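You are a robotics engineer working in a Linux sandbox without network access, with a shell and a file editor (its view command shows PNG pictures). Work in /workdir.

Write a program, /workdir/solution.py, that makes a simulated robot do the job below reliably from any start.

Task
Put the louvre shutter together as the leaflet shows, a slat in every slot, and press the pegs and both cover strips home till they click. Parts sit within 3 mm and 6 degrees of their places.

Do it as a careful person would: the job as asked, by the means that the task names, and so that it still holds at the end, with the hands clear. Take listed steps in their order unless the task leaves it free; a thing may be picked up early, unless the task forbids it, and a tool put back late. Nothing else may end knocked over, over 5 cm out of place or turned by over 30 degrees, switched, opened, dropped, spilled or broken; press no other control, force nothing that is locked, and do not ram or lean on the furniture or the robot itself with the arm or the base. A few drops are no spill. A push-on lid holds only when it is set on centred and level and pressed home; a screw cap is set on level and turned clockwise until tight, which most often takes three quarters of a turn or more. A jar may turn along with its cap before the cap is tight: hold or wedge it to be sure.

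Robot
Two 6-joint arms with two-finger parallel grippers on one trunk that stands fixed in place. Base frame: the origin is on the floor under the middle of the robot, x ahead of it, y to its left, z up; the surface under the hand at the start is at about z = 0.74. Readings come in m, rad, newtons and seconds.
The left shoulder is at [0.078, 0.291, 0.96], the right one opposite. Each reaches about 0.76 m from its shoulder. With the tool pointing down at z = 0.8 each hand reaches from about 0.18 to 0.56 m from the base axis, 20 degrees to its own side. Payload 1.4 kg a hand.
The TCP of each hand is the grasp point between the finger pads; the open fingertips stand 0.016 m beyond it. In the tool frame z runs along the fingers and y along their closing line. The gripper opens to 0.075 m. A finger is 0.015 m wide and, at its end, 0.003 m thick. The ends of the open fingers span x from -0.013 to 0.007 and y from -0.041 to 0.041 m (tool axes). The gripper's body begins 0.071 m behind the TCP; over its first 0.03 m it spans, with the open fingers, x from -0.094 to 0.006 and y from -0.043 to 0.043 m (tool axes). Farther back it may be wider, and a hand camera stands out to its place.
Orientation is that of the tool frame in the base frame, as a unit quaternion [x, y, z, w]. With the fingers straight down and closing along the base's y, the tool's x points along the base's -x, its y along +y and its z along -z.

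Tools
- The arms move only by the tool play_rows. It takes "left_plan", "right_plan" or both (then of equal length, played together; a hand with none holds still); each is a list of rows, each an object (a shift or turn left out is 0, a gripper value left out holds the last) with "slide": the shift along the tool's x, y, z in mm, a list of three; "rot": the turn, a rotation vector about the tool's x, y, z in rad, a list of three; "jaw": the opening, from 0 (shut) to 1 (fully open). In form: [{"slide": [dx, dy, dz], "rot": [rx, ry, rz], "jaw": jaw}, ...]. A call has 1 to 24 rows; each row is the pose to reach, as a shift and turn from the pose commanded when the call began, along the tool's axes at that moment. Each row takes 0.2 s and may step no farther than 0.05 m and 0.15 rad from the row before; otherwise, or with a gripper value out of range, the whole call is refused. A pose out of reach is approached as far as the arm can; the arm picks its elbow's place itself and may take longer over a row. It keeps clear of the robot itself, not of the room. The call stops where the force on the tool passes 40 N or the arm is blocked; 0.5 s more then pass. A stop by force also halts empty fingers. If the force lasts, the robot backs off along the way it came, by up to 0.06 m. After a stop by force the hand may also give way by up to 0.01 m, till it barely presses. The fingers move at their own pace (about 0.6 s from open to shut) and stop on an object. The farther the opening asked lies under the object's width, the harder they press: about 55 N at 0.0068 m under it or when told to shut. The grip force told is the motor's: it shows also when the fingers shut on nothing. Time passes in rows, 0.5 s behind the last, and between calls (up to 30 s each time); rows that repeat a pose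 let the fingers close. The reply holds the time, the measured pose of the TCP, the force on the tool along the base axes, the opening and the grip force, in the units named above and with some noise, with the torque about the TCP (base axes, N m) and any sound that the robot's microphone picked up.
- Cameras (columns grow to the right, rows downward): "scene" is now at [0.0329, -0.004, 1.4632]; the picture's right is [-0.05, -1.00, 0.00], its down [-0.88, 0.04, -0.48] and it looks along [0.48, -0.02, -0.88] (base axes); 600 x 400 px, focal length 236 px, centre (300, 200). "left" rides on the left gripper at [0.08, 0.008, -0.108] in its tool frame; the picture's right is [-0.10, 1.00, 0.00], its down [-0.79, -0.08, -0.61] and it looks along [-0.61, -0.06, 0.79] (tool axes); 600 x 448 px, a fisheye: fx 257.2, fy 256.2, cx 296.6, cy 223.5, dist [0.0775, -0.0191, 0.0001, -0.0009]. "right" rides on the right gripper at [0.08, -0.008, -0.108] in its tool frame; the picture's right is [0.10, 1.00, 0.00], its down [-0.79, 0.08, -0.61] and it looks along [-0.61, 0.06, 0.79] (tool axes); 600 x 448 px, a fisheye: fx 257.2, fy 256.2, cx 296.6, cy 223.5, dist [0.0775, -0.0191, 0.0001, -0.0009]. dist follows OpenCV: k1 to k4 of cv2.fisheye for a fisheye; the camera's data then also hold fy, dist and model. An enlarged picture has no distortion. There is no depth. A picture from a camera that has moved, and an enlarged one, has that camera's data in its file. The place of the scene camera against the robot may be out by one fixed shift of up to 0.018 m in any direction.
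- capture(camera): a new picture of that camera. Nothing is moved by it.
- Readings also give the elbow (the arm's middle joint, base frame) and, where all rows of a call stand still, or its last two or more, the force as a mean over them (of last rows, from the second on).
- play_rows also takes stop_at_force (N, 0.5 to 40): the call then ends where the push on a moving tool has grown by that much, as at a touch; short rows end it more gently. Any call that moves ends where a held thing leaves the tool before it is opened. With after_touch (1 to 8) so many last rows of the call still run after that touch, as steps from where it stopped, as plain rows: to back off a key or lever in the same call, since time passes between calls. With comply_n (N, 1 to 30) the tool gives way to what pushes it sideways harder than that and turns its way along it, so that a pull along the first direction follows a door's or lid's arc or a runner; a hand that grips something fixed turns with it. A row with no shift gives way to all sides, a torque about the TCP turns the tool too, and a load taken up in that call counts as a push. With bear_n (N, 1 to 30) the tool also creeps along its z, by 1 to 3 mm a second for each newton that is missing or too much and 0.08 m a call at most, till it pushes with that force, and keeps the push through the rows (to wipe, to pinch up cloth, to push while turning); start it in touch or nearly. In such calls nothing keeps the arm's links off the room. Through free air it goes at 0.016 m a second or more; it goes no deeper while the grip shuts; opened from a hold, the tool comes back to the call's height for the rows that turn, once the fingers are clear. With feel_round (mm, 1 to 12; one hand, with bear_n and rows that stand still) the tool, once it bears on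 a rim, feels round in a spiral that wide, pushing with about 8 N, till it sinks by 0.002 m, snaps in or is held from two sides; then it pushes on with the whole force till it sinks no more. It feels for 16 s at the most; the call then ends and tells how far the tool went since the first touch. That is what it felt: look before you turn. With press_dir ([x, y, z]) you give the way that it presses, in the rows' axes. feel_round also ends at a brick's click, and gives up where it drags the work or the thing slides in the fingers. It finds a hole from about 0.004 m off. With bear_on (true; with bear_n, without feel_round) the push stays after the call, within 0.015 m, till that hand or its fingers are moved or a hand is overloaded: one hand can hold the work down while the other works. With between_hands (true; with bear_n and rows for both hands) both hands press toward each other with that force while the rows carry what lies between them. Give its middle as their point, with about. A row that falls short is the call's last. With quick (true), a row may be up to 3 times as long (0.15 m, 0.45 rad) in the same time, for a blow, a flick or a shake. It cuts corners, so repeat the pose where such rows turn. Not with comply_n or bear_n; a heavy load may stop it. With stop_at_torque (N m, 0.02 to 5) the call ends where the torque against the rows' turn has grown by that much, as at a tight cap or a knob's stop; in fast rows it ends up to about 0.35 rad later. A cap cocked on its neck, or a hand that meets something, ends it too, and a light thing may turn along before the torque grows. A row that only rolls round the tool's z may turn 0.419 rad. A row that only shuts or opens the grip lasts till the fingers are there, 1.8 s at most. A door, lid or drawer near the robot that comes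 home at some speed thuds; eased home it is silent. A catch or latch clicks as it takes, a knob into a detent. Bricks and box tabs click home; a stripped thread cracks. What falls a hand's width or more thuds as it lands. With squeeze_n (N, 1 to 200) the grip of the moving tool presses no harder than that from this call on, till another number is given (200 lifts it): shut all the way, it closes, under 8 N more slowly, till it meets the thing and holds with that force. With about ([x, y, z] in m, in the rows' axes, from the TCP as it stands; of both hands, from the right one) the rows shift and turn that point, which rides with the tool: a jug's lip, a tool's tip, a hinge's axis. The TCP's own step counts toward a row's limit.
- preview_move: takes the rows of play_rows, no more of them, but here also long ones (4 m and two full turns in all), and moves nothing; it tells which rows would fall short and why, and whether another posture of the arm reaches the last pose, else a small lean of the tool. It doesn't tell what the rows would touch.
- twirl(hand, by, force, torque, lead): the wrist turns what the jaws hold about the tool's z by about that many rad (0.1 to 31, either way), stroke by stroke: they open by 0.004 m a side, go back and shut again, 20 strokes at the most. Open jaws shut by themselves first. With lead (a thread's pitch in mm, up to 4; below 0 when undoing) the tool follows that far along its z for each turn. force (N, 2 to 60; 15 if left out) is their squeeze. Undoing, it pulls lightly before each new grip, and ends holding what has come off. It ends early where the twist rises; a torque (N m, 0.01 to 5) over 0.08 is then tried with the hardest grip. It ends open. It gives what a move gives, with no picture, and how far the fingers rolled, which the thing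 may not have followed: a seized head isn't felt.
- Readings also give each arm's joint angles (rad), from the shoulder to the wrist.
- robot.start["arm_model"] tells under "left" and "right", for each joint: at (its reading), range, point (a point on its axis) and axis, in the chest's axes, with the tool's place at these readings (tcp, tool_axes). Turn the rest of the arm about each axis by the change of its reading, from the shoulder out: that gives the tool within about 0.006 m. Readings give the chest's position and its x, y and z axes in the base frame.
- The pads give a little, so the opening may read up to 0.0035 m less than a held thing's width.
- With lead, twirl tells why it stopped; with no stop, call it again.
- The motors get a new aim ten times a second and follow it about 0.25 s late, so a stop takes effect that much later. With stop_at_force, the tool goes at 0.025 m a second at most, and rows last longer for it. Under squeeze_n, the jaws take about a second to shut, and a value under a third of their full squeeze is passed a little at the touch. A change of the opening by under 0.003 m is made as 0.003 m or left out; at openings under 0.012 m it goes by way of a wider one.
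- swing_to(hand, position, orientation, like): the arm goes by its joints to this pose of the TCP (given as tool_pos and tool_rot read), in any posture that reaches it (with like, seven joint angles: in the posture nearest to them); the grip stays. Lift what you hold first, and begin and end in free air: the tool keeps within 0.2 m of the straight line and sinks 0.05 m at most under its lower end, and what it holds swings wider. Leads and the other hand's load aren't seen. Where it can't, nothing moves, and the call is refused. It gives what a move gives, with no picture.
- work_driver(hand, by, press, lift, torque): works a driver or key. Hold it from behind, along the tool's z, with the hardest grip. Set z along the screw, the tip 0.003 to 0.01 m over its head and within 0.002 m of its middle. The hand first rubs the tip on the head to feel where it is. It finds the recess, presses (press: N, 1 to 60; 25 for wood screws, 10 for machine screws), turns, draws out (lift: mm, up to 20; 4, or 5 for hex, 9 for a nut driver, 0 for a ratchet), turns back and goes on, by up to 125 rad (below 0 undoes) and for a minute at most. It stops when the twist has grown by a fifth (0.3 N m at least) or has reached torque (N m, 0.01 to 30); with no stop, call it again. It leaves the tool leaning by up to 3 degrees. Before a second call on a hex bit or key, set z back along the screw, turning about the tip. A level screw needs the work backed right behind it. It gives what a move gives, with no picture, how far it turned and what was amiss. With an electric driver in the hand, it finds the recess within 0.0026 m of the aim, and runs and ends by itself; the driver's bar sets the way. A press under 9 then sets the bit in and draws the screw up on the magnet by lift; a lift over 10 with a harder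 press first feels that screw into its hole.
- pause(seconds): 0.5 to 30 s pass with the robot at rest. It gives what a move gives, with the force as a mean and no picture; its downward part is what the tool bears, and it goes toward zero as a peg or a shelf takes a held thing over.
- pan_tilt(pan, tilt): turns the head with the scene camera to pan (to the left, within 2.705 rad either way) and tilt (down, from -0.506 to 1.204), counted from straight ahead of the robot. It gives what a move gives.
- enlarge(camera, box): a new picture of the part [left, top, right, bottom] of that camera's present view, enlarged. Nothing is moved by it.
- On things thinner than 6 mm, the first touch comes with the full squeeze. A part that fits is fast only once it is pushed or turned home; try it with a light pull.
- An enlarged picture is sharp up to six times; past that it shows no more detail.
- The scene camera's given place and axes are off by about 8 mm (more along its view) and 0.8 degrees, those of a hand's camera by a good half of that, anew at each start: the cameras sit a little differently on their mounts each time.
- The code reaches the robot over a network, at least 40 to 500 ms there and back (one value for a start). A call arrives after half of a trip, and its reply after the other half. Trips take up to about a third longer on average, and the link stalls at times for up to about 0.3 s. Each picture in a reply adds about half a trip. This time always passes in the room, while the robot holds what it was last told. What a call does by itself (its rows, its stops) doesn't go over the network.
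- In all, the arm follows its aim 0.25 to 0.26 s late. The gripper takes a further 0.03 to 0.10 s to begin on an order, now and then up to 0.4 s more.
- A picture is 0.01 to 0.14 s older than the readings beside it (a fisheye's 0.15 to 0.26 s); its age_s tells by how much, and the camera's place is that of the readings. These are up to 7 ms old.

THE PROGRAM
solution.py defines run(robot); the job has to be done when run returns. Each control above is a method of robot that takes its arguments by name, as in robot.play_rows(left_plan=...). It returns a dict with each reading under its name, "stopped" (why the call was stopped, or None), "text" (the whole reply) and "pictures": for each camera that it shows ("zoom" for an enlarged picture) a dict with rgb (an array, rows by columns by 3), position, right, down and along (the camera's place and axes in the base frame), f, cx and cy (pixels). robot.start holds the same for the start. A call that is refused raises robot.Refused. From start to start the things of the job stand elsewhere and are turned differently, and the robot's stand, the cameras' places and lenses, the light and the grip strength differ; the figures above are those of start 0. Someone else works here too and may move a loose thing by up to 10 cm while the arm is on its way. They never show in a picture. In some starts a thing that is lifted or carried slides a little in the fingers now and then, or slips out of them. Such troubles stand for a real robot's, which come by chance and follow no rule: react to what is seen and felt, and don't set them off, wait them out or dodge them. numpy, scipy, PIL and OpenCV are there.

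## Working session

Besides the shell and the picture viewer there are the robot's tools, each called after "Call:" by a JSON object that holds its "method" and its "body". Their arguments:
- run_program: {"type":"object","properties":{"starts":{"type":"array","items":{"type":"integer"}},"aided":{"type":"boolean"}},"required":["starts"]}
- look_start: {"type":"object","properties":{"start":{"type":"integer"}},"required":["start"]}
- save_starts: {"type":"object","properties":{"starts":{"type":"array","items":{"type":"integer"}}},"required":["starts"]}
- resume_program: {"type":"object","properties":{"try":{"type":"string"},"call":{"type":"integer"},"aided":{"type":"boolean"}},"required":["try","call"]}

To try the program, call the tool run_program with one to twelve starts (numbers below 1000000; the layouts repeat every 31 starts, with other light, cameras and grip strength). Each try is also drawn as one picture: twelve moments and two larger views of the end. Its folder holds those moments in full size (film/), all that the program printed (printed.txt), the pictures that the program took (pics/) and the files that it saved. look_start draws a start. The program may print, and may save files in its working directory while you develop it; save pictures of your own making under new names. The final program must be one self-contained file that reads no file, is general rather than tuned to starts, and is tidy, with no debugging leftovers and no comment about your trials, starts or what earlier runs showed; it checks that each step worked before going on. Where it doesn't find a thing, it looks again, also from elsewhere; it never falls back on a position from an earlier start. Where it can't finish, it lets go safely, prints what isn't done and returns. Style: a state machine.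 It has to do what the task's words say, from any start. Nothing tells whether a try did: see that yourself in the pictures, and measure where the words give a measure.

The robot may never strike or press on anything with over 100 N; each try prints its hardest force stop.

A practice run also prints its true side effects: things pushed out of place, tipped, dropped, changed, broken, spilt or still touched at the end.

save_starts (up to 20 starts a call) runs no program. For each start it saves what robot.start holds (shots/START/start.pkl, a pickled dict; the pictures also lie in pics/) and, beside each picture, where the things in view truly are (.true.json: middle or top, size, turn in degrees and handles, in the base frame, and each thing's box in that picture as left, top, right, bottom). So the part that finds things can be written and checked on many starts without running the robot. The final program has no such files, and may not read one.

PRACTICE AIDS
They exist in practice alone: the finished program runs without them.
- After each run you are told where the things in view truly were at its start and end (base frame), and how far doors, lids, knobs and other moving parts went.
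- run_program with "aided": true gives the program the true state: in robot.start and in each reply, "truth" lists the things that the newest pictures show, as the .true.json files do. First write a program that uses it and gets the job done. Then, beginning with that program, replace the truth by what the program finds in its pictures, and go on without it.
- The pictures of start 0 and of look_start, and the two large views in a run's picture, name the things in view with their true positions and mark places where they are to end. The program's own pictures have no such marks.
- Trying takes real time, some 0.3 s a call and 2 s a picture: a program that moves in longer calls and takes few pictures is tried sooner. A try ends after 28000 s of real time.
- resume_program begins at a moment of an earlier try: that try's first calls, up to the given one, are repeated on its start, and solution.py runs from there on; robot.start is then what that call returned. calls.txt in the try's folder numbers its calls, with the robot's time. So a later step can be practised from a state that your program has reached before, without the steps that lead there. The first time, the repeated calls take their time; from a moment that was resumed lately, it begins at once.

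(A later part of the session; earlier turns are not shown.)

```bash
cd /workdir; cat src/g_survey.py src/d_search.py; cat dev/hooks.py
```

```text
# ---------------------------------------------------------------- the survey with the scene camera

BAR_Z = TABLE + 16 * MM
ROUGH = on_plane(4 * MM, 0.03)


class Survey:
    """Confirms the parts that are known and searches the bench for the others."""

    def __init__(self, cell):
        self.cell, self.kit = cell, cell.kit
        overview = cell.scene_view()
        self.tiles = [cell.scene_view([(x, y, BAR_Z) for x in (0.2, 0.86) for y in span])
                      for span in ((-0.1, 0.52), (-0.64, -0.02))]
        self.views = self.tiles + [overview]
        self.confirm()
        self.find_stiles()
        self.find_rails()
        self.find_holder()
        self.find_row(self.kit.rack, (0, 1, 0))
        self.find_row(self.kit.trestle, LIGHT_ON_DARK)
        self.bench = Bench(self.views, [apply(T, block(part.shape.half)) for part, T in self.kit.layout().items()])

    def view_of(self, part):
        points = apply(part.world(), block(part.shape.half))
        return max(self.tiles, key=lambda view: view.shows(view.project(points)).mean())

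    def close_view(self, part):
        return self.cell.scene_view(apply(part.world(), block(part.shape.half + 15 * MM)))

    def see(self, part, least=0.5):
        """Looks for a part, or for a stand by the parts in it."""
        if part.shape.pieces:
            return self.cell.see(self.view_of(part), part, least)
        parts = self.kit.carried_by(part)
        if parts and np.mean([self.cell.fit(self.view_of(p), p).score for p in parts[::3] + parts[-1:]]) < least - 0.05:
            return False
        for p in parts:
            self.cell.see(self.view_of(p), p, least - 0.1)
        return True

    def confirm(self):
        for part in self.kit.carried_by(None):
            if part.found:
                part.shoved(on_plane(2 * MM, 0.01))
                part.found = self.see(part)

    def rectangles(self, z, colour, half, count, **more):
        """Poses of likely tops of things at height z that are not part of a bar that is known."""
        known = [(T, part.shape.half) for part, T in self.kit.layout().items() if part in self.kit.bars]
        found = find_bars(top_view(self.views, z), colour, 2 * half[0], 2 * half[1], count, **more)
        return [flat(x, y, z, yaw) for _, x, y, yaw in found
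                if all(box_distance(np.array([x, y, BAR_Z]), *box) > 0 for box in known)]

    def best_of(self, part, poses, least):
        """Puts a part at the pose that fits the picture best."""
        fits = []
        for T in poses:
            part.place(None, T, ROUGH)
            fits.append((self.cell.fit(self.view_of(part), part).score, T))
            if fits[-1][0] > 0.85:
                break
        score, T = max(fits, key=lambda fit: fit[0], default=(0, part.world()))
        part.place(None, T, ROUGH)
        part.found = score > least and self.see(part, least)
        return part.found

    def end_notch(self, view, T, side):
        """How much more the top is marked at the last slot's notch than at the other end."""
        patch = np.array([(x, -side * y, 16) for x in np.linspace(-3, 3, 5) for y in (12, 14, 16)]) * MM
        marks = []
        for x in (SLOT_X[-1], -SLOT_X[-1]):
            notch, face = (sample(view.rgb[..., 1], view.project(apply(T, patch + (x, side * y, 0)))[None])
                           for y in (0, 20 * MM))
            marks.append(np.abs(notch / np.median(face) - 1).mean())
        return marks[0] - marks[1]

    def find_stiles(self):
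        """The two stiles are mirror images; they differ in the end at which the last slot comes out."""
        missing = [stile for stile in self.kit.stiles if not stile.found]
        for T in self.rectangles(BAR_Z + 16 * MM, LIGHT_ON_DARK, missing[0].shape.half, 5) if missing else ():
            probe, side = missing[0], 1 if missing[0] is self.kit.stiles[0] else -1
            fits = []
            for flip in (np.eye(4), HALF_TURN):
                probe.place(None, T @ shift(z=-16 * MM) @ flip, ROUGH)
                fits.append((self.cell.fit(self.view_of(probe), probe).score, probe.world()))
            if self.best_of(probe, [max(fits, key=lambda fit: fit[0])[1]], 0.55):
                view = self.close_view(probe)
                self.cell.see(view, probe)
                if self.end_notch(view, probe.world(), side) < 0:
                    probe.found = False
                    if len(missing) == 1 or not self.best_of(missing[1], [probe.world() @ HALF_TURN], 0.55):
                        continue
                missing = [stile for stile in missing if not stile.found]
            if not missing:
                break

    def find_rails(self):
        missing = [rail for rail in self.kit.rails if not rail.found]
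        poses = self.rectangles(BAR_Z + 16 * MM, LIGHT_ON_DARK, (0.06, 0.018), 14) if missing else []
        for rail in missing:
            if self.best_of(rail, [T @ shift(z=-16 * MM) for T in poses], 0.6):
                poses = [T for T in poses if norm((T - rail.world())[:2, 3]) > 30 * MM]

    def find_holder(self):
        """The holder is told from other blocks by the pegs that stand in it."""
        holder, pegs = self.kit.holder, self.kit.carried_by(self.kit.holder)
        if holder.found:
            return
        poses = self.rectangles(TABLE + 22 * MM, holder.shape.colour, holder.shape.half, 12)
        for T, flip in itertools.product(poses, (np.eye(4), HALF_TURN)[:1 + (0 < len(pegs) < 4)]):
            holder.place(None, T @ shift(z=-11 * MM) @ flip, ROUGH)
            holder.found = True
            if self.cell.fit(self.view_of(holder), holder).score > 0.45:
                view = self.close_view(holder)
                if self.cell.see(view, holder) and self.standing(view, pegs):
                    return
            holder.found = False

    def standing(self, view, pegs):
        return not pegs or np.mean([self.cell.fit(view, peg).score for peg in pegs]) > 0.4

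    def find_row(self, stand, colour):
        """Finds a rack by the parts that lie side by side in it."""
        parts = self.kit.carried_by(stand)
        if stand.found or not parts:
            return
        offsets, half = np.array([part.T[1, 3] for part in parts]), parts[0].shape.half
        top = parts[0].T[2, 3] + half[2]
        for side in (1, -1):
            for T in self.rectangles(TABLE + stand.shape.half[2] + top, colour, half, 3, row=side * offsets):
                stand.place(None, T @ shift(z=-top) @ turn(z=np.pi * (side < 0)), on_plane(2.5 * MM, 0.015))
                stand.found = True
                stand.found = self.see(stand)
                if stand.found:
                    return


# ---------------------------------------------------------------- finding things on the bench

CELL = 2 * MM
GRID_ORIGIN, GRID_SIZE = np.array([0.1, -0.7]), (420, 650)
GRID = GRID_ORIGIN + CELL * np.dstack(np.meshgrid(*map(np.arange, GRID_SIZE)))


def top_view(views, z):
    """The pictures laid on the level plane at height z; columns run along x and rows along y."""
    points = np.dstack([GRID, np.full(GRID.shape[:2], z)])
    image, best = np.zeros(points.shape, np.float32), np.zeros(GRID.shape[:2])
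    for view in views:
        pixels = view.project(points)
        merit = np.minimum(pixels, view.size - 1 - pixels).min(-1) * view.focal[0] ** 2
        image[merit > best] = sample(view.rgb, pixels)[merit > best]
        best = np.maximum(best, merit)
    return image / np.float32(views[0].level)


def cells(points):
    """Rows and columns of the grid under points."""
    index = np.clip(np.nan_to_num((points[..., :2] - GRID_ORIGIN) / CELL + 0.5), 0, np.array(GRID_SIZE) - 1).astype(int)
    return index[..., 1], index[..., 0]


def outline(points):
    """The convex outline of points, as a polygon on the grid."""
    return cv2.convexHull(np.int32(np.round((points[:, :2] - GRID_ORIGIN) / CELL)))


def disc(radius):
    size = 2 * round(radius / CELL) + 1
    return cv2.getStructuringElement(cv2.MORPH_ELLIPSE, (size, size))


def woodiness(image):
    """Above 0 for wood, below 0 for the green that covers most of a top view's middle."""
    tint = (image[..., 0] - image[..., 1]) / (image[..., 0] + image[..., 1] + 20)
    middle = (np.abs(GRID - (0.5, -0.12)) < (0.13, 0.25)).all(-1)
    return tint - np.percentile(tint[middle], 30) - 0.055


def find_bars(image, colour, length, width, count, row=(0,)):
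    """The best places (merit, x, y, yaw) in a top view for a wooden rectangle, or for a row of them side by side."""
    side = int(np.hypot(*GRID_SIZE))
    value, wood = image @ np.float32(colour), np.clip(woodiness(image) * 30, -1, 1)
    layers = np.dstack([cv2.Sobel(value, -1, 1, 0) / 80, cv2.Sobel(value, -1, 0, 1) / 80, wood])
    long, wide = round(length / CELL), max(1, round(width / CELL))
    found = []
    for yaw in np.linspace(0, np.pi, round(0.6 * long) + 10, endpoint=False):
        back = np.c_[rot((0, 0, yaw))[:2, :2], np.zeros(2)]
        back[:, 2] = np.array(GRID_SIZE) / 2 - back[:, :2] @ (side / 2, side / 2)
        turned = cv2.warpAffine(cv2.transform(layers, rot((0, 0, -yaw))), back, (side, side),
                                flags=cv2.INTER_LINEAR | cv2.WARP_INVERSE_MAP)
        along, across, wood = cv2.split(np.clip(turned, -1, 1))
        along, across = cv2.blur(along, (1, wide)), cv2.blur(across, (long, 1))
        merit = 3 * cv2.blur(wood, (long, wide)) - 3
        for sign in (1, -1):
            merit += np.roll(cv2.dilate(sign * across, np.ones((3, 1))), sign * wide // 2, 0)
            merit += 0.7 * np.roll(cv2.dilate(sign * along, np.ones((1, 5))), sign * long // 2, 1)
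        merit = cv2.GaussianBlur(sum(np.roll(merit, -round(y / CELL), 0) for y in row) / len(row) / 3.4, (0, 0), 0.8)
        for v, u in np.argwhere((merit > 0.4) & (merit >= cv2.dilate(merit, np.ones((9, 9))))):
            found.append((merit[v, u], *(GRID_ORIGIN + CELL * (back @ (u, v, 1))), yaw))
    found, best = np.array(sorted(found, reverse=True)).reshape(-1, 4), []
    while len(found) and len(best) < count:
        best.append(found[0])
        local = (found[:, 1:3] - found[0, 1:3]) @ rot((0, 0, found[0, 3]))[:2, :2]
        found = found[(np.abs(local[:, 0]) > length / 2) | (np.abs(local[:, 1]) > max(0.8 * width, 18 * MM))]
    return best


class Bench:
    """A map of the bench without the kit: its free top, and what stands on it or beside it."""
    WALL_GAP = 25 * MM

    def __init__(self, views, known):
        image = cv2.GaussianBlur(top_view(views, TABLE), (0, 0), 0.8)
        green = np.uint8((woodiness(image) < 0) & (image[..., 1] > 1.15 * image[..., 2]))
        green = cv2.morphologyEx(cv2.morphologyEx(green, cv2.MORPH_CLOSE, disc(4 * MM)), cv2.MORPH_OPEN, disc(4 * MM))
        x, y = GRID[..., 0], GRID[..., 1]
        rows = np.abs(y[:, 0] + 0.05) < 0.3
        self.front = np.percentile(np.where(green, x, 9).min(1)[rows], 30)
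        columns = (x[0] > self.front + 0.02) & (x[0] < 0.9)
        self.left_edge = np.percentile(np.where(green, y, -9).max(0)[columns], 75)
        eye, hidden = views[0].camera.world()[:3, 3], np.zeros_like(green)
        for points in known:
            cv2.fillConvexPoly(hidden, outline(eye + (points - eye) * ((TABLE - eye[2]) / (points - eye)[:, 2:])), 1)
        on_top = (x > self.front) & (y < self.left_edge)
        other = np.uint8(on_top & ((green | cv2.dilate(hidden, disc(6 * MM))) == 0))
        other = cv2.morphologyEx(other, cv2.MORPH_OPEN, disc(6 * MM))
        tall = cv2.dilate(cv2.morphologyEx(other, cv2.MORPH_OPEN, disc(0.05)), disc(0.03)) & other
        tall = (tall > 0) & (x > 0.55) | (y > self.left_edge + self.WALL_GAP)
        self.to_low, self.to_tall, self.room = (CELL * cv2.distanceTransform(np.uint8(~taken), cv2.DIST_L2, 5)
                                                for taken in (other > 0, tall, (other > 0) | ~on_top))


# ======== dev hooks
import pickle, time
np.set_printoptions(precision=4, suppress=True, linewidth=170)
WALL=[0,0]; SEEN=[]; LOG=[]; CALLS=[]; NCALL=[0]
def _clean(r): return {k:v for k,v in r.items() if k not in('pictures','arm_model')}
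_call=Cell.call
def call(self,control,**a):
    t0=time.time(); r=_call(self,control,**a); NCALL[0]+=1; WALL[0]+=time.time()-t0
    CALLS.append(dict(n=NCALL[0],wall=time.time()-t0,control=control,a=a,r=_clean(r),q={H.name:H.arm.q.copy() for H in self.hands}))
    if r.get('heard'): print(f"[{NCALL[0]}] SOUND",r.get('heard'))
    if r['stopped']: print(f"[{NCALL[0]}] STOP {r['stopped'][:150]}")
    if 'out of reach' in r['text']: print(f"[{NCALL[0]}] SHORT",[l[50:] for l in r['text'].splitlines() if 'out of reach' in l])
    return r
Cell.call=call
_picture=Cell.picture
def picture(self,camera,box=None):
    t0=time.time(); p=_picture(self,camera,box); NCALL[0]+=1; WALL[1]+=time.time()-t0
    pickle.dump(dict(n=NCALL[0],tag=str(NCALL[0]),cam=camera,box=box,pic=p,r=CALLS[-1]['r'] if CALLS else None),_LOG); _LOG.flush(); return p
Cell.picture=picture
def dump():
    print('wall calls/pics',np.round(WALL),'cpu',round(time.process_time()))
    pickle.dump(CALLS,open('calls.pkl','wb'))
import sys,types,builtins,traceback
_OUT=open('out.txt','w',buffering=1); _LOG=open('logs.pkl','wb')
def print(*a,**k): builtins.print(*a,**k,file=_OUT)
def _alias():
    m=types.ModuleType('<run_path>'); m.__dict__.update(globals()); sys.modules['<run_path>']=m
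def say(h,*tag):
    print(NCALL[0],h.name[0],*tag,'F',np.round(h.force,1),'w',round(h.width*1e3,1))
def mm(v): return np.round(np.asarray(v)*1e3,1)
def save_state(j):
    _alias(); c=j.cell; r=c.robot; c.robot=None; o=c.overview; c.overview=None
    pickle.dump((j,NCALL[0]),open(f'state_{NCALL[0]}.pkl','wb')); c.robot=r; c.overview=o
_choose=Job.choose
def choose(self):
    n=sum(s.done for s in self.kit.seats)
    if n>=UNTIL or time.time()-T0>BUDGET: return None
    seat=next((s for s in self.kit.seats if not s.done),None)
    if seat and not seat.part: save_state(self)
    return _choose(self)
Job.choose=choose
_begin=Job.begin
def begin(self):
    m=self.move
    if m:
        g=m.grasp; extra=('roll',g.roll,'taken',mm(g.taken[:3,3]),'lean',np.round(g.taken[:2,2],2)) if g else ('held',)
        what='mend' if m.part.seat and m.skill=='insert' else m.skill+'!'*(m.skill=='lay' and not m.seat)
        print(f'=== {NCALL[0]} t={CALLS[-1]["r"]["time"] if CALLS else 0} wall={time.time()-T0:.0f} seat',self.kit.seats.index(self.seat or self.kit.seats[0]),m.hand.name,m.part.name,what,round(m.cost,1),*extra)
    return _begin(self)
Job.begin=begin
T0=time.time()
def run(robot):
    try:
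        if RESUME:
            _alias(); j,NCALL[0]=pickle.load(open(RESUME,'rb')); j.cell.robot=robot; j.cell.scene_view(); j.run(j.choose)
        else:
            j=Job(robot); j.run(j.clear_view)
        print('END',[int(s.done) for s in j.kit.seats])
    except Exception: print(traceback.format_exc())
    dump()

def on_drop(j,hand,part):
    print('DROP',part.name,mm(part.world()[:3,3]))
_search=Job.search
def search(j):
    c,w=j.cell,j.worker
    for part in list(j.kit.pieces):
        if not part.found and part.origin:
            P=part.world(); at=np.r_[P[:2,3],BAR_Z]; views=[c.scene_view(at+block((.15,.15,.02)))]
            truth=[c.robot.capture(camera='scene').get('truth')]; NCALL[0]+=1
            hand=j.move.hand
            try:
                w.travel(hand,hand.arm.joints_for(tool_down(0,at+(0,0,.11))),OPENING); views.append(c.hand_view(hand)); truth.append(c.robot.capture(camera=hand.name).get('truth')); NCALL[0]+=1; w.park(hand)
            except Setback as e: print(e)
            _alias(); r=c.robot; c.robot=None; pickle.dump((j,part,views,truth),open(f'drop_{NCALL[0]}.pkl','wb')); c.robot=r
            if part.origin[0] is not None:
                part.put(*part.origin,on_plane(.002,.02)); part.found=c.see(views[0],part,.7)
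                print('RESCUE back in place',part.found)
                if not part.found:
                    part.put(None,shift(2,2,0),on_plane(.002,.02)); j.kit.pieces.remove(part); part.name='lost'; j.seat.done=True; print('SKIPPED',j.seat.name)
    return _search(j)
Job.search=search
```

```bash
cd /workdir; cat src/a_geom.py; sed -n 1,249p src/b_parts.py
```

```text
"""Puts the louvre shutter together: frame, pegs, slats and cover strips.

One Gaussian belief holds the errors of both arms and all cameras and the poses of all parts.
Edge fits of the parts' models to pictures keep it up to date, and a state machine (Job) works
through the leaflet's steps, looking before and after each of them.
"""
import collections
import itertools
import re

import cv2
import numpy as np
from scipy.spatial import ConvexHull
from scipy.spatial.transform import Rotation

MM = 0.001
TABLE = 0.74
EX, EY, EZ = np.eye(3)


class Setback(Exception):
    """A step did not go as planned; the state machine looks again and starts it anew."""


# ---------------------------------------------------------------- poses

def rot(vector):
    return cv2.Rodrigues(np.asarray(vector, float))[0]


def rotvec(T):
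    return cv2.Rodrigues(np.ascontiguousarray(T[:3, :3]))[0].ravel()


def pose(R, p=(0, 0, 0)):
    T = np.eye(4)
    T[:3, :3], T[:3, 3] = R, p
    return T


def shift(x=0.0, y=0.0, z=0.0):
    return pose(np.eye(3), (x, y, z))


def turn(x=0.0, y=0.0, z=0.0):
    return pose(rot((x, y, z)))


def flat(x, y, z, yaw):
    return pose(rot((0, 0, yaw)), (x, y, z))


def yaw_of(T):
    return np.arctan2(T[1, 0] - T[0, 1], T[0, 0] + T[1, 1])


QUARTER_TURNS = np.array([pose(R.round()) for R in Rotation.create_group('O').as_matrix()])


def squared(T):
    """The pose at T's place whose axes lie along those of the parent, as near to T's own as may be."""
    return shift(*T[:3, 3]) @ QUARTER_TURNS[(QUARTER_TURNS * T).sum((1, 2)).argmax()]


def inv(T):
    return pose(T[:3, :3].T, -T[:3, :3].T @ T[:3, 3])


def apply(T, points):
    return np.asarray(points, float) @ T[:3, :3].T + T[:3, 3]


def from_twist(d):
    return pose(rot(d[3:]), d[:3])


def twist(A, B):
    """The shift and turn from pose A to pose B, in A's axes."""
    D = inv(A) @ B
    return np.r_[D[:3, 3], rotvec(D)]


def between(A, B, share):
    return A @ from_twist(share * twist(A, B))


def adjoint(T):
    R, p = T[:3, :3], T[:3, 3]
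    A = np.zeros((6, 6))
    A[:3, :3] = A[3:, 3:] = R
    A[:3, 3:] = np.array([[0, -p[2], p[1]], [p[2], 0, -p[0]], [-p[1], p[0], 0]]) @ R
    return A


def norm(v):
    return np.linalg.norm(v, axis=-1)


def unit(v):
    return v / (norm(v)[..., None] + 1e-12)


def wrap(angle):
    return (angle + np.pi) % (2 * np.pi) - np.pi


# ---------------------------------------------------------------- arm kinematics

SIDE = {'left': 1, 'right': -1}
DOWN = pose(np.diag([-1.0, 1.0, -1.0]))
JOINT_MIN = np.array([-2.583, -1.536, 0.035, -1.536, 0.035, -2.059])
JOINT_MAX = np.array([3.019, 2.059, 3.054, 1.536, 3.107, 2.059])
STIFFNESS = np.array([80.0, 80.0, 80.0, 10.0, 10.0, 10.0])
UPPER_ARM, FOREARM, FOREARM_BEND = 0.264, np.hypot(0.245, 0.06), np.arctan2(0.06, 0.245)
WRIST, TOOL_LENGTH, TOOL_OFFSET = 0.074, 0.1663, 0.044
LINK_MASSES = ((1, 1.4, (0, 0, 0.13)), (2, 1.0, (0.12, 0, 0.05)), (3, 0.45, (0, 0, -0.04)),
               (4, 0.4, (0, 0, -0.01)), (6, 0.7, (-0.04, 0, -0.1)))


def arm_base(side):
    return np.array([0.06, 0.3 * side, 0.96])


def chain(side, q):
    """The poses of the six links and of the tool."""
    steps = (pose(rot((0, 0, -side * q[0])), arm_base(side)),
             pose(rot((0, q[1], 0)), (0.02, 0, 0)),
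             pose(rot((0, q[2] - np.pi / 2, 0)), (0, 0, UPPER_ARM)),
             pose(rot((0, q[3] - np.pi / 2, 0)), (0.245, 0, 0.06)),
             pose(rot((side * (q[4] - np.pi / 2), 0, 0)), (0, 0, -WRIST)),
             turn(z=side * q[5]),
             shift(-TOOL_OFFSET, 0, -TOOL_LENGTH) @ DOWN)
    return list(itertools.accumulate(steps, np.matmul))


def forward(side, q):
    return chain(side, q)[-1]


def joint_twists(side, links, point=(0, 0, 0)):
    """6 x 6: the speed of `point` and the turn of the tool for each joint."""
    local = (-side * EZ, EY, EY, EY, side * EX, side * EZ)
    axes = np.array([T[:3, :3] @ a for T, a in zip(links, local)])
    arms = np.asarray(point) - np.array([T[:3, 3] for T in links[:6]])
    return np.c_[np.cross(axes, arms), axes].T


def gravity_torques(side, links):
    torques = np.zeros(6)
    for link, mass, centre in LINK_MASSES:
        lift = joint_twists(side, links, apply(links[link], centre))[2]
        torques[:link + 1] -= 9.81 * mass * lift[:link + 1]
    return torques


def inverse(side, T):
    """Joint angles for tool poses (..., 4, 4); NaN where the arm is too short."""
    x, z = T[..., :3, 0], T[..., :3, 2]
    w = T[..., :3, 3] - TOOL_OFFSET * x - TOOL_LENGTH * z - arm_base(side)
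    azimuth = np.arctan2(w[..., 1], w[..., 0])
    c, s = np.cos(azimuth), np.sin(azimuth)
    roll = np.arcsin(np.clip(c * z[..., 1] - s * z[..., 0], -1, 1))
    pitch = np.arctan2(-(c * z[..., 0] + s * z[..., 1]), -z[..., 2])
    r = np.hypot(w[..., 0], w[..., 1]) - 0.02 + WRIST * np.sin(pitch)
    h = w[..., 2] + WRIST * np.cos(pitch)
    cosine = (r * r + h * h - UPPER_ARM ** 2 - FOREARM ** 2) / (2 * UPPER_ARM * FOREARM)
    bend = np.arccos(np.where(np.abs(cosine) <= 1, cosine, np.nan))
    q1 = np.arctan2(r, h) - np.arctan2(FOREARM * np.sin(bend), UPPER_ARM + FOREARM * np.cos(bend))
    q2 = bend + FOREARM_BEND
    out, across = -(c * x[..., 0] + s * x[..., 1]), s * x[..., 0] - c * x[..., 1]
    ahead = np.cos(pitch) * out + np.sin(pitch) * x[..., 2]
    up = np.sin(pitch) * out - np.cos(pitch) * x[..., 2]
    spin = np.arctan2(np.cos(roll) * across + np.sin(roll) * up, ahead)
    return np.stack([-side * azimuth, q1, q2, pitch + np.pi - q1 - q2,
                     np.pi / 2 + side * roll, side * spin], -1)


def leeway(q):
    """How far joint angles are from their limits and from a stretched elbow; below 0 if out of reach."""
    room = np.minimum(q - JOINT_MIN, JOINT_MAX - q).min(-1)
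    return np.nan_to_num(np.minimum(room, (q[..., 2] - FOREARM_BEND) / 3), nan=-1.0)


# ---------------------------------------------------------------- models of the parts

SLOT_X = -87.57 * MM + 25 * MM * np.arange(9)
SLOT_SLANT = np.radians(40)
RAIL_X, STILE_Y, PEG_Y, PIN_X, PIN_Y = 137 * MM, 78 * MM, 74 * MM, 85 * MM, 73 * MM
OPENING, FINGERTIP = 75 * MM, 16 * MM
LIGHT_ON_DARK, PALE_ON_DARK, DARK_ON_LIGHT = (1.0, -0.5, 0.0), (0.6, 0.1, 0.0), (0.0, -1.0, 0.0)


def corners(low, high):
    return np.array(list(itertools.product(*zip(low, high))), float)


def block(half, chamfer=0.0, centre=(0, 0, 0)):
    """The corners of a box, with all its edges chamfered."""
    half = np.asarray(half, float)
    sizes = [half - chamfer * (1 - axis) for axis in np.eye(3)] if chamfer else [half]
    return np.vstack([corners(-size, size) for size in sizes]) + centre


def rod(rings, centre=(0, 0, 0), sides=16):
    """The corners of an upright round rod, from (radius, height) pairs."""
    angles = np.arange(sides) * 2 * np.pi / sides
    return np.array([(r * np.cos(a), r * np.sin(a), z) for r, z in rings for a in angles]) + centre


class Shape:
    """Convex pieces that hide things, and points on the edges that a camera sees.

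    An edge point has a place, a tangent, a direction into its face, that face's normal and the
    normal of the face beyond the edge.
    """

    def __init__(self, half, colour=LIGHT_ON_DARK, step=3 * MM):
        self.half, self.colour, self.step = np.asarray(half, float), np.float32(colour), step
        self.pieces, self.vertices, self.edges = [], np.zeros((0, 3)), np.zeros((0, 5, 3))

    def rim(self):
        """Points round the middle of the shape's box."""
        along = np.linspace(-self.half[0], self.half[0], 2 + int(self.half[0] / (14 * MM)))
        return np.array([(x, y, 0) for x in along for y in (-self.half[1], self.half[1])])

    def hull(self):
        """Points along the long edges of the shape's box."""
        return np.vstack([self.rim() + side * self.half[2] * EZ for side in (-1, 1)])

    def add_edge(self, a, b, face, beyond):
        a, b = np.asarray(a, float), np.asarray(b, float)
        length, tangent = norm(b - a), unit(b - a)
        inward = np.cross(face, tangent)
        inward *= -np.sign(inward @ beyond)
        count, margin = max(3, round(length / self.step)), min(MM, length / 8)
        places = margin + (np.arange(count) + 0.5) / count * (length - 2 * margin)
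        rows = [(a + s * tangent, tangent, inward, face, beyond) for s in places]
        self.edges = np.concatenate([self.edges, rows])

    def add_piece(self, points, edges=True, shortest=2.5 * MM):
        hull = ConvexHull(points)
        self.pieces.append(np.unique(hull.equations.round(7) + 0.0, axis=0))
        self.vertices = np.vstack([self.vertices, points[hull.vertices]])
        for i, neighbours in enumerate(hull.neighbors if edges else ()):
            for k, j in enumerate(neighbours):
                a, b = points[np.delete(hull.simplices[i], k)]
                face, beyond = hull.equations[i, :3], hull.equations[j, :3]
                if face @ beyond < 0.999 and norm(b - a) > shortest:
                    self.add_edge(a, b, face, beyond)
        return self

    def add_hole(self, centre, radius):
        out = rod([(1, 0)], sides=12)
        rows = [(centre + radius * u, np.cross(EZ, u), u, EZ, -u) for u in out]
        self.edges = np.concatenate([self.edges, rows])

    def drop_edges(self, unwanted):
        self.edges = self.edges[~unwanted(*(self.edges[:, 0].T / MM))]


def stile_shape(side):
    """The slots face -side along y and run down toward -x."""
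    shape = Shape(np.array([155, 18, 16]) * MM)
    shape.add_piece(block(shape.half))
    shape.drop_edges(lambda x, y, z: (z > 15.9) & (y * side < -17.9)
                     & (np.abs(x[:, None] - SLOT_X / MM).min(1) < 5.4))
    top, mouth, back, width = 16 * MM, -18 * MM * side, -10 * MM * side, 4.4 * MM
    for x in SLOT_X:
        shape.add_edge((x - width, back, top), (x + width, back, top), EZ, -side * EY)
        for s in (-1, 1):
            shape.add_edge((x + s * width, mouth, top), (x + s * width, back, top), EZ, -s * EX)
    for s in (-1, 1):
        shape.add_hole((s * RAIL_X, (PEG_Y - STILE_Y) * side, top), 4.2 * MM)
        shape.add_hole((s * PIN_X, (PIN_Y - STILE_Y) * side, top), 3.25 * MM)
    return shape


def rail_shape():
    """Its length lies along x."""
    shape = Shape(np.array([86, 18, 16]) * MM)
    shape.add_piece(block(np.array([60, 18, 16]) * MM))
    for s in (-1, 1):
        tenon = np.vstack([block(np.array([12, 12, 5]) * MM, centre=(s * 72 * MM, 0, 0)),
                           block(np.array([13, 10, 3]) * MM, centre=(s * 73 * MM, 0, 0))])
        shape.add_piece(tenon, shortest=4 * MM)
        shape.add_hole((s * PEG_Y, 0, 5 * MM), 4.3 * MM)
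    shape.drop_edges(lambda x, y, z: (np.abs(np.abs(x) - 60) < 0.1) & (np.abs(y) < 12.1) & (np.abs(z) < 5.1))
    return shape


def slat_shape():
    """Its length lies along x and its thickness along y."""
    shape = Shape(np.array([67, 3, 16]) * MM, PALE_ON_DARK)
    return shape.add_piece(block(shape.half, 1.5 * MM), shortest=1.5 * MM)


def peg_shape():
    shape = Shape(np.array([4, 4, 20.5]) * MM, DARK_ON_LIGHT, MM)
    rings = np.array([(2.5, -20.5), (4, -16.5), (4, 20.5)]) * MM
    return shape.add_piece(rod(rings), shortest=MM)


def strip_shape():
    shape = Shape(np.array([117, 13, 5]) * MM, (1.0, -0.7, 0.0))
    return shape.add_piece(block(shape.half, 0.9 * MM))


def stand_shape(half, solid=False):
    shape = Shape(np.array(half) * MM, (1.0, -1.0, 0.0))
    return shape.add_piece(block(shape.half)) if solid else shape


FINGER_FRONT = 6 * MM
FINGER_LEVELS = np.array([(16, -4.9, 1.7), (12, -9.2, 2.4), (0, -19.4, 4.5), (-11.5, -26.4, 6.6),
                          (-20, -32, 9.9), (-40, -44, 18.5), (-66, -58, 24)]) * MM  # z, rear x, thickness


def finger_shape(side):
    """Its pad lies in the plane y = 0 and faces -side; the other axes are the tool's."""
    shape = Shape(np.zeros(3))
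    for levels in (FINGER_LEVELS[:4], FINGER_LEVELS[3:]):
        shape.add_piece(np.array([(x, side * y, z) for z, rear, thick in levels
                                  for x in (FINGER_FRONT, rear) for y in (0, thick)]), edges=False)
    return shape


def open_jaws_shape():
    """The outline of the fully open fingers, as their own camera sees it."""
    shape = Shape(np.zeros(3), DARK_ON_LIGHT, 0.7 * MM)
    for s in (-1, 1):
        pad = s * OPENING / 2
        outer = [(FINGER_FRONT, pad + s * thick, z) for z, _, thick in FINGER_LEVELS[:6]]
        rear = [(x, pad, z) for z, x, _ in FINGER_LEVELS[:5]]
        shape.add_edge((FINGER_FRONT, pad, FINGERTIP), rear[0], -s * EY, EZ)
        for line, face, beyond in ((outer, EX, s * EY), (rear, -s * EY, -EX)):
            for a, b in zip(line, line[1:]):
                shape.add_edge(a, b, face, beyond)
    return shape


def palm_shape():
    shape = Shape(np.zeros(3))
    shape.add_piece(corners((-0.094, -0.05, -0.11), (0.01, 0.05, -0.064)), edges=False)
    shape.add_piece(corners((0.0, -0.022, -0.14), (0.11, 0.022, -0.1)), edges=False)
    return shape.add_piece(corners((-0.085, -0.04, -0.2), (0.0, 0.04, -0.11)), edges=False)


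def link_shapes():
    """Rough boxes round the upper arm, the forearm and the wrist, by the number of their link."""
    boxes = {1: ((-0.04, -0.05, -0.04), (0.04, 0.05, 0.3)), 2: ((-0.04, -0.05, -0.04), (0.28, 0.05, 0.1)),
             3: ((-0.04, -0.05, -0.11), (0.08, 0.05, 0.04))}
    return {link: Shape(np.zeros(3)).add_piece(corners(*box), edges=False) for link, box in boxes.items()}


def hand_spheres():
    """Spheres round a hand, with a margin: centre, radius, and the side of the finger that carries it."""
    fingers = [(x, s * thick, z, 1.5 * MM, s) for z, rear, thick in FINGER_LEVELS[[0, 2, 4, 5]]
               for x in np.linspace(rear, FINGER_FRONT, 3) for s in (-1, 1)]
    palm = [(x, y, -0.088, 0.027, 0) for x in (-0.077, -0.011) for y in (-0.028, 0.028)]
    rest = [(0.085, 0, -0.118, 0.028, 0), (0.04, 0, -0.125, 0.02, 0),
            (-0.044, 0, -0.115, 0.05, 0), (-0.044, 0, -0.175, 0.055, 0)]
    return np.array(fingers + palm + rest)


def box_distance(points, T, half):
    d = np.abs((points - T[:3, 3]) @ T[:3, :3]) - half
    return norm(np.maximum(d, 0)) + np.minimum(d.max(-1), 0)


# ---------------------------------------------------------------- ways to hold the parts

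HALF_TURN = turn(z=np.pi)
SPHERES = hand_spheres()
Grasp = collections.namedtuple('Grasp', 'turn taken held opening roll')


class Grasps:
    """Tool poses on a part: as the fingers close (`taken`) and once the pads have squared it up (`held`).

    `turns` are the part's symmetries.
    """

    def __init__(self, shape, rows, turns):
        body = SPHERES[SPHERES[:, 4] == 0]
        rows = [row for row in rows
                if (box_distance(apply(row[0], body[:, :3]), np.eye(4), shape.half) > body[:, 3]).all()]
        self.taken, self.held, self.opening, self.roll, self.cost = map(np.array, zip(*rows))
        self.turns = np.array(turns)

    def pick(self, costs):
        """The cheapest grasp by costs (turns, grasps)."""
        t, k = np.unravel_index(costs.argmin(), costs.shape)
        return Grasp(self.turns[t], self.turns[t] @ self.taken[k], self.held[k], self.opening[k], self.roll[k])


def tip_grasp(x, z, pitch, roll=0.0):
    """The tool pose whose lowest fingertip corner lies at (x, z) on a part."""
    corner = 0.5 * MM + 3 * MM * np.clip(-2 * pitch, -1, 1)
    return (shift(x, 0, z + 4 * MM * abs(np.sin(pitch))) @ turn(x=roll) @ DOWN @ turn(y=pitch)
            @ shift(-corner, 0, -FINGERTIP))


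def bar_grasps(shape, places, symmetric):
    rows = []
    for x, pitch, roll, flip in itertools.product(np.array(places) * MM, (0, -0.25, 0.25, -0.5, -0.7),
                                                  (0, -0.2, 0.2, -0.38, 0.38), (0,) if symmetric else (0, np.pi)):
        lean = turn(z=flip) @ shift(z=(8 + 19 * abs(roll)) * MM) @ DOWN @ turn(y=pitch)
        rows.append((shift(x) @ turn(x=roll) @ lean, shift(x) @ lean, (48 + 20 * abs(roll)) * MM, roll,
                     70 * x * x + 1.5 * pitch * pitch + 4 * abs(roll)))
    return Grasps(shape, rows, [np.eye(4), HALF_TURN][:1 + symmetric])


def slat_grasps(shape):
    rows = [(tip_grasp(0, 5 * MM, pitch, roll), tip_grasp(0, 5 * MM, pitch), 20 * MM, roll,
             2 * abs(pitch) + 3 * abs(roll)) for pitch in (0, -0.2, 0.2, -0.4) for roll in (0, -0.1, 0.1)]
    return Grasps(shape, rows, [np.eye(4), HALF_TURN])


def peg_grasps(shape):
    tools = {pitch: tip_grasp(0, 12.5 * MM, pitch) for pitch in (0, -0.2, -0.35, -0.5, -0.62)}
    rows = [(T, T, 20 * MM, 0, 3 * pitch * pitch) for pitch, T in tools.items()]
    return Grasps(shape, rows, [turn(z=yaw) for yaw in np.arange(18) * np.pi / 9])


def strip_grasps(shape):
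    """A strip is best held where one of its ends lies just below the camera."""
    costs = {-60: 0, -45: 0.1, -80: 0.5, -30: 0.6, 0: 2.5, 30: 3, 60: 3.5}
    rows = [(tip_grasp(x * MM, -2.5 * MM, pitch),) * 2 + (38 * MM, 0, cost + 2 * pitch * pitch)
            for x, cost in costs.items() for pitch in (0, -0.2, 0.2, -0.35, -0.5, -0.62)]
    return Grasps(shape, rows, [np.eye(4), HALF_TURN])
```

```bash
cd /workdir; cat src/c_vision.py
```

```text
# ---------------------------------------------------------------- the belief

class Belief:
    """A joint Gaussian over the errors of all its members (arms, cameras, parts)."""

    def __init__(self):
        self.cov, self.members = np.zeros((0, 0)), []

    def enrol(self, member, sigma):
        member.at = slice(len(self.cov), len(self.cov) + len(sigma))
        self.cov = np.pad(self.cov, (0, len(sigma)))
        self.members.append(member)
        self.widen(member.at, sigma)

    def widen(self, at, sigma, keep=1.0):
        """Keeps a share of what is known of some errors and adds new doubt to them."""
        keep = np.broadcast_to(keep, len(sigma))
        self.cov[at] *= keep[:, None]
        self.cov[:, at] *= keep
        self.cov[at, at] += np.diag(np.square(sigma))

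    def loosen(self, moves):
        """Allows for bodies having moved together, each by a shift and turn in its parent's axes."""
        mode = np.zeros(len(self.cov))
        for body, move in moves.items():
            mode[body.at] = (np.reshape(move, (2, 3)) @ body.T[:3, :3]).ravel()
        self.cov += np.outer(mode, mode)

    def update(self, H, residual):
        """A Kalman update with measurements of unit variance."""
        gain = np.linalg.solve(H @ self.cov @ H.T + np.eye(len(H)), H @ self.cov).T
        error = gain @ residual
        self.cov = self.cov - gain @ H @ self.cov
        self.cov = (self.cov + self.cov.T) / 2
        for member in self.members:
            member.correct(error[member.at])


class Body:
    """Something rigid, with an uncertain pose on its parent (None: the room)."""

    def __init__(self, belief, T, sigma, parent=None, shape=None, name=''):
        self.belief, self.T, self.parent, self.shape, self.name = belief, T.copy(), parent, shape, name
        belief.enrol(self, sigma)

    def world(self):
        return self.T if self.parent is None else self.parent.world() @ self.T

    def jacobian(self):
        J = np.zeros((6, len(self.belief.cov))) if self.parent is None else self.parent.jacobian()
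        J[:, self.at] += adjoint(self.world())
        return J

    def correct(self, error):
        self.T = self.T @ from_twist(error)

    def put(self, parent, T, sigma):
        self.parent, self.T = parent, T.copy()
        self.belief.widen(self.at, sigma, 0.0)

    def doubt(self, sigma, pivot=np.eye(4)):
        """Allows for its having moved along and about the axes of a pose on it."""
        self.belief.cov[self.at, self.at] += adjoint(pivot) * np.square(sigma) @ adjoint(pivot).T


def on_plane(distance, angle):
    """The doubt about something that lies flat."""
    return np.array([distance, distance, 0.1 * MM, 0.001, 0.001, angle])


SHOVED = on_plane(3 * MM, 0.02)


class ArmModel:
    """Where a tool truly is, given the joint readings.

    The errors are the arm's seat, joint offsets, sag under gravity and slack that changes as it moves.
    """
    SEAT, OFFSET, SAG, SLACK = (slice(6 * i, 6 * i + 6) for i in range(4))
    SLACK_SIGMA = np.array([1.3, 1.0, 1.0, 2.5, 2.2, 2.5]) * MM

    def __init__(self, belief, side, q):
        self.belief, self.side, self.error = belief, side, np.zeros(24)
        self.error[self.SAG] = np.array([0, 0.7, 1.5, 3.5, 0.5, 0]) * MM
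        sigma = np.r_[15, 15, 10, 12, 12, 15, 15, 15, 20, 35, 25, 25, 0, 0.6, 1, 3, 3, 0] * MM
        belief.enrol(self, np.r_[sigma, self.SLACK_SIGMA])
        self.q = q
        self.read(q)

    def read(self, q):
        keep = np.exp(-np.abs(q - self.q) / np.array([0.04, 0.2, 0.2, 0.15, 0.1, 0.1]))
        self.error[self.SLACK] *= keep
        self.belief.widen(slice(self.at.stop - 6, self.at.stop), self.SLACK_SIGMA * np.sqrt(1 - keep ** 2), keep)
        self.q, self.load = q, gravity_torques(self.side, chain(self.side, q))
        self.correct(0.0)

    def seat(self):
        return shift(*arm_base(self.side)) @ from_twist(self.error[self.SEAT]) @ shift(*-arm_base(self.side))

    def bias(self, load):
        return self.error[self.OFFSET] + self.error[self.SAG] * load + self.error[self.SLACK]

    def correct(self, error):
        self.error += error
        self.links = self.seat() @ np.array(chain(self.side, self.q + self.bias(self.load)))

    def world(self):
        return self.links[-1]

    def jacobian(self):
        J, joints = np.zeros((6, len(self.belief.cov))), joint_twists(self.side, self.links)
        J[:, self.at] = np.c_[adjoint(shift(*arm_base(self.side))), joints, joints * self.load, joints]
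        return J

    def pose_at(self, q):
        return self.seat() @ forward(self.side, q + self.bias(self.load))

    def rough_joints(self, T):
        """The readings that go with true tool poses (..., 4, 4), with the sag as it is now."""
        return inverse(self.side, inv(self.seat()) @ T) - self.bias(self.load)

    def joints_for(self, T):
        q = inverse(self.side, inv(self.seat()) @ T)
        if np.isnan(q).any():
            raise Setback('a pose is out of reach')
        return q - self.bias(gravity_torques(self.side, chain(self.side, q - self.bias(self.load))))


# ---------------------------------------------------------------- pictures

def camera_pose(picture):
    U, _, V = np.linalg.svd(np.c_[picture['right'], picture['down'], picture['along']])
    return pose(U @ V, picture['position'])


def sample(image, pixels):
    pixels = np.asarray(pixels, np.float32)
    return cv2.remap(image, pixels[..., 0], pixels[..., 1], cv2.INTER_LINEAR, borderMode=cv2.BORDER_REPLICATE)


class View:
    """A picture and the camera that took it."""

    def __init__(self, picture, camera):
        self.camera, self.rgb = camera, np.float32(picture['rgb'])
        self.size = np.array(self.rgb.shape[1::-1])
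        self.focal = np.array([picture['f'], picture.get('fy', picture['f'])])
        self.centre = np.array([picture['cx'], picture['cy']]) - 0.5
        self.dist = picture['dist'] if picture.get('model') == 'fisheye' else None
        self.level = max(np.percentile(self.rgb[::4, ::4, 1], 70), 40) / 120

    def lens(self, points):
        """Pixels of points given in the camera's axes."""
        if self.dist is None:
            return self.centre + self.focal * points[..., :2] / np.maximum(points[..., 2:], MM)
        radius = norm(points[..., :2])
        angle = np.arctan2(radius, points[..., 2])
        bent = angle * np.polyval(np.r_[self.dist[::-1], 1], angle ** 2)
        return self.centre + self.focal * points[..., :2] * (bent / np.maximum(radius, 1e-9))[..., None]

    def project(self, points):
        return self.lens(apply(inv(self.camera.world()), points))

    def shows(self, pixels, margin=4):
        inside = ((pixels > margin) & (pixels < self.size - 1 - margin)).all(-1)
        return inside if self.dist is None else inside & (norm(pixels - self.centre) < 1.08 * self.focal[0])

    def channel(self, colour, blur):
        return cv2.GaussianBlur(self.rgb @ colour / np.float32(self.level), (0, 0), blur)


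def first_hit(eye, rays, shape, T, grow=0.0):
    """How far rays go till they enter a shape; infinite where they miss it."""
    eye, rays = apply(inv(T), eye), rays @ T[:3, :3]
    nearest = np.full(len(rays), np.inf)
    for planes in shape.pieces:
        slope = rays @ planes[:, :3].T
        reach = (grow - planes[:, 3] - planes[:, :3] @ eye) / np.where(np.abs(slope) < 1e-9, 1e-9, slope)
        enter = np.where(slope <= -1e-9, reach, -np.inf).max(1)
        leave = np.where(slope > -1e-9, reach, np.inf).min(1)
        nearest = np.where((enter < leave) & (enter > 0), np.minimum(nearest, enter), nearest)
    return nearest


class Fit:
    """The pose of a body that lays its edges on those of a picture."""
    FLOOR = np.array([0.15, 0.15, 0.15, 1.5, 1.5, 1.5]) * MM
    CONTRAST = 6.0

    def __init__(self, view, body, others):
        self.view, self.body = view, body
        self.start = inv(view.camera.world()) @ body.world()
        self.H = adjoint(inv(body.world())) @ (body.jacobian() - view.camera.jacobian())
        self.cov = self.H @ body.belief.cov @ self.H.T + np.diag(self.FLOOR ** 2) / 100
        self.others = [(shape, inv(body.world()) @ T, grow, alike) for shape, T, grow, alike in others]
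        self.image = view.channel(body.shape.colour, 0.6)
        self.offset, self.info, self.score, self.count = np.zeros(6), np.zeros((6, 6)), 0.0, 0
        self.edges = self.visible_edges(self.offset)

    def visible_edges(self, offset):
        shape, T = self.body.shape, self.start @ from_twist(offset)
        eye, up = inv(T)[:3, 3], self.body.world()[2, :3]
        place, _, _, face, beyond = shape.edges.transpose(1, 0, 2)
        rays = unit(place - eye)
        outline = (rays * beyond).sum(1) > -0.02
        lit = ((face - beyond) @ up > 0.6) & (self.body.name not in ('peg', 'strip'))
        seen = apply(T, place)
        edges = shape.edges[((rays * face).sum(1) < -0.02) & (outline | lit) & (seen[:, 2] > 0)
                            & self.view.shows(self.view.lens(seen))]
        place, tangent, inward = edges[:, :3].transpose(1, 0, 2)
        rays, distance = unit(place - eye), norm(place - eye)
        outward = unit(np.cross(rays, tangent))
        outward *= -np.sign((outward * inward).sum(1))[:, None]
        past = unit(rays + outward * 2 / self.view.focal[0])
        keep = first_hit(eye, rays, shape, np.eye(4)) > distance - 2 * MM
        own = first_hit(eye, past, shape, np.eye(4)) + 8 * MM
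        for other, U, grow, alike in self.others:
            keep &= first_hit(eye, rays, other, U, grow) > distance + grow
            if alike:
                keep &= first_hit(eye, past, other, U) >= own
        return edges[keep]

    def project(self, offset):
        """Pixels of the edge points, their normals toward the face, and their change with the offset."""
        T = self.start @ from_twist(offset)
        place, tangent, inward = self.edges[:, :3].transpose(1, 0, 2)
        pixels = self.view.lens(apply(T, place))
        G = np.stack([self.view.lens(apply(T, place + 1e-5 * e)) - pixels for e in np.eye(3)], -1) / 1e-5
        normals = unit(np.einsum('nij,nj->ni', G, tangent)) @ [[0, 1], [-1, 0]]
        normals *= np.sign(np.einsum('ni,nij,nj->n', normals, G, inward))[:, None]
        return pixels, normals, np.concatenate([G, np.cross(place[:, None], G)], -1)

    def guesses(self, count=3):
        """Likely offsets, from scoring many draws on ever sharper pictures."""
        pixels, normals, J = (a[::len(self.edges) // 150 + 1] for a in self.project(np.zeros(6)))
        values, vectors = np.linalg.eigh(self.cov)
        root = vectors * np.sqrt(np.maximum(values, 0))
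        moves = (J @ root).reshape(-1, 6)
        values, vectors = np.linalg.eigh(moves.T @ moves / len(pixels))
        root, moves, spread = root @ vectors, moves @ vectors, np.sqrt(np.maximum(values, 1e-9))
        if spread.max() < 1.2:
            return [np.zeros(6)]
        random = np.random.default_rng(0)
        best, jitter = np.zeros((1, 6)), np.full(6, 1.4)
        for blur in np.geomspace(max(spread.max() / 5, 1.5), 1.2, 4):
            image = self.view.channel(self.body.shape.colour, blur)
            slopes = np.dstack(np.gradient(image)[::-1]) * np.float32(blur * 2.5 / 25)
            draws = np.vstack([best, best[np.arange(2500) % len(best)] + random.normal(size=(2500, 6)) * jitter])
            seen = sample(slopes, pixels + (draws @ moves.T).reshape(len(draws), -1, 2))
            merit = np.tanh((seen * normals).sum(-1)).mean(1) - 0.004 * (draws ** 2).sum(1)
            draws, best = draws[np.argsort(-merit)[:600]], []
            while len(draws) and len(best) < 12:
                best.append(draws[0])
                draws = draws[norm((draws - draws[0]) * spread) > 1.5 * blur]
            best, jitter = np.array(best), np.minimum(0.8 * blur / spread, 0.8)
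        return list(best[:count] @ root.T)

    def measure(self, pixels, normals, reach):
        """How far along the normals the picture's edges lie, and how strong they are."""
        steps = np.arange(-reach - 1.5, reach + 1.51, 0.5)
        line = pixels[:, None] + steps[:, None] * normals[:, None]
        along = normals[:, None] @ [[0, 1], [-1, 0]]
        profile = sum(sample(self.image, line + k * along) for k in (-1, 0, 1)) / 3
        slope, steps, rows = profile[:, 4:] - profile[:, :-4], steps[2:-2], np.arange(len(pixels))
        peak = (slope[:, 1:-1] >= slope[:, :-2]) & (slope[:, 1:-1] > slope[:, 2:])
        j = 1 + np.argmax(peak * slope[:, 1:-1] * np.exp(-0.5 * (steps[1:-1] / reach) ** 2), 1)
        a, b, c = slope[rows, j - 1], slope[rows, j], slope[rows, j + 1]
        where = steps[j] + 0.25 * np.clip((a - c) / np.minimum(a - 2 * b + c, -1e-6), -2, 2)
        return where, np.where(peak[rows, j - 1] & (b > self.CONTRAST), b, 0.0)

    def refine(self, offset):
        """Fits the offset, along with how much too fat the picture shows the body."""
        prior, fat = np.linalg.inv(self.cov), 0.0
        self.edges = self.visible_edges(offset)
        if len(self.edges) < 8:
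            return 0.0, offset, np.zeros((6, 6)), np.zeros(6), self.edges
        coarse = max(1.0, 0.3 * MM * self.view.focal[0] / norm(self.start[:3, 3]))
        for reach in np.array([4, 3, 2, 2]) * coarse:
            pixels, normals, J = self.project(offset)
            J = np.einsum('ni,nij->nj', normals, J)
            where, strength = self.measure(pixels, normals, reach)
            target = where + J @ offset
            for _ in range(3):
                miss = target - J @ offset - fat
                weight = np.minimum(strength / 20, 1) / (1 + (2.5 * miss / reach) ** 2) ** 2 * (3 / reach) ** 2
                share = weight / (weight.sum() + 4 / coarse ** 2)
                spare = (J - share @ J).T * weight
                info, pull = spare @ J, spare @ target
                offset = np.linalg.solve(info + prior, pull)
                fat = np.clip(share @ (target - J @ offset), -coarse, coarse)
        agree = (strength > 0) * np.exp(-0.5 * ((target - J @ offset - fat / 2) / (0.8 * coarse)) ** 2)
        return agree.mean() - 0.002 * offset @ prior @ offset, offset, info, pull, self.edges

    def solve(self):
        if len(self.edges) >= 8:
            results = [self.refine(guess) for guess in self.guesses()]
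            self.score, self.offset, self.info, self.pull, self.edges = max(results, key=lambda r: r[0])
            self.count = len(self.edges)
        return self

    def accept(self):
        """Tells the belief what was seen, allowing for small errors that all edge points share."""
        soften = np.linalg.inv(np.eye(6) + self.info * self.FLOOR ** 2)
        info, pull = soften @ self.info, soften @ self.pull
        values, vectors = np.linalg.eigh((info + info.T) / 2)
        root, vectors = np.sqrt(values[values > 1]), vectors[:, values > 1]
        self.body.belief.update((vectors * root).T @ self.H, vectors.T @ pull / root)
```

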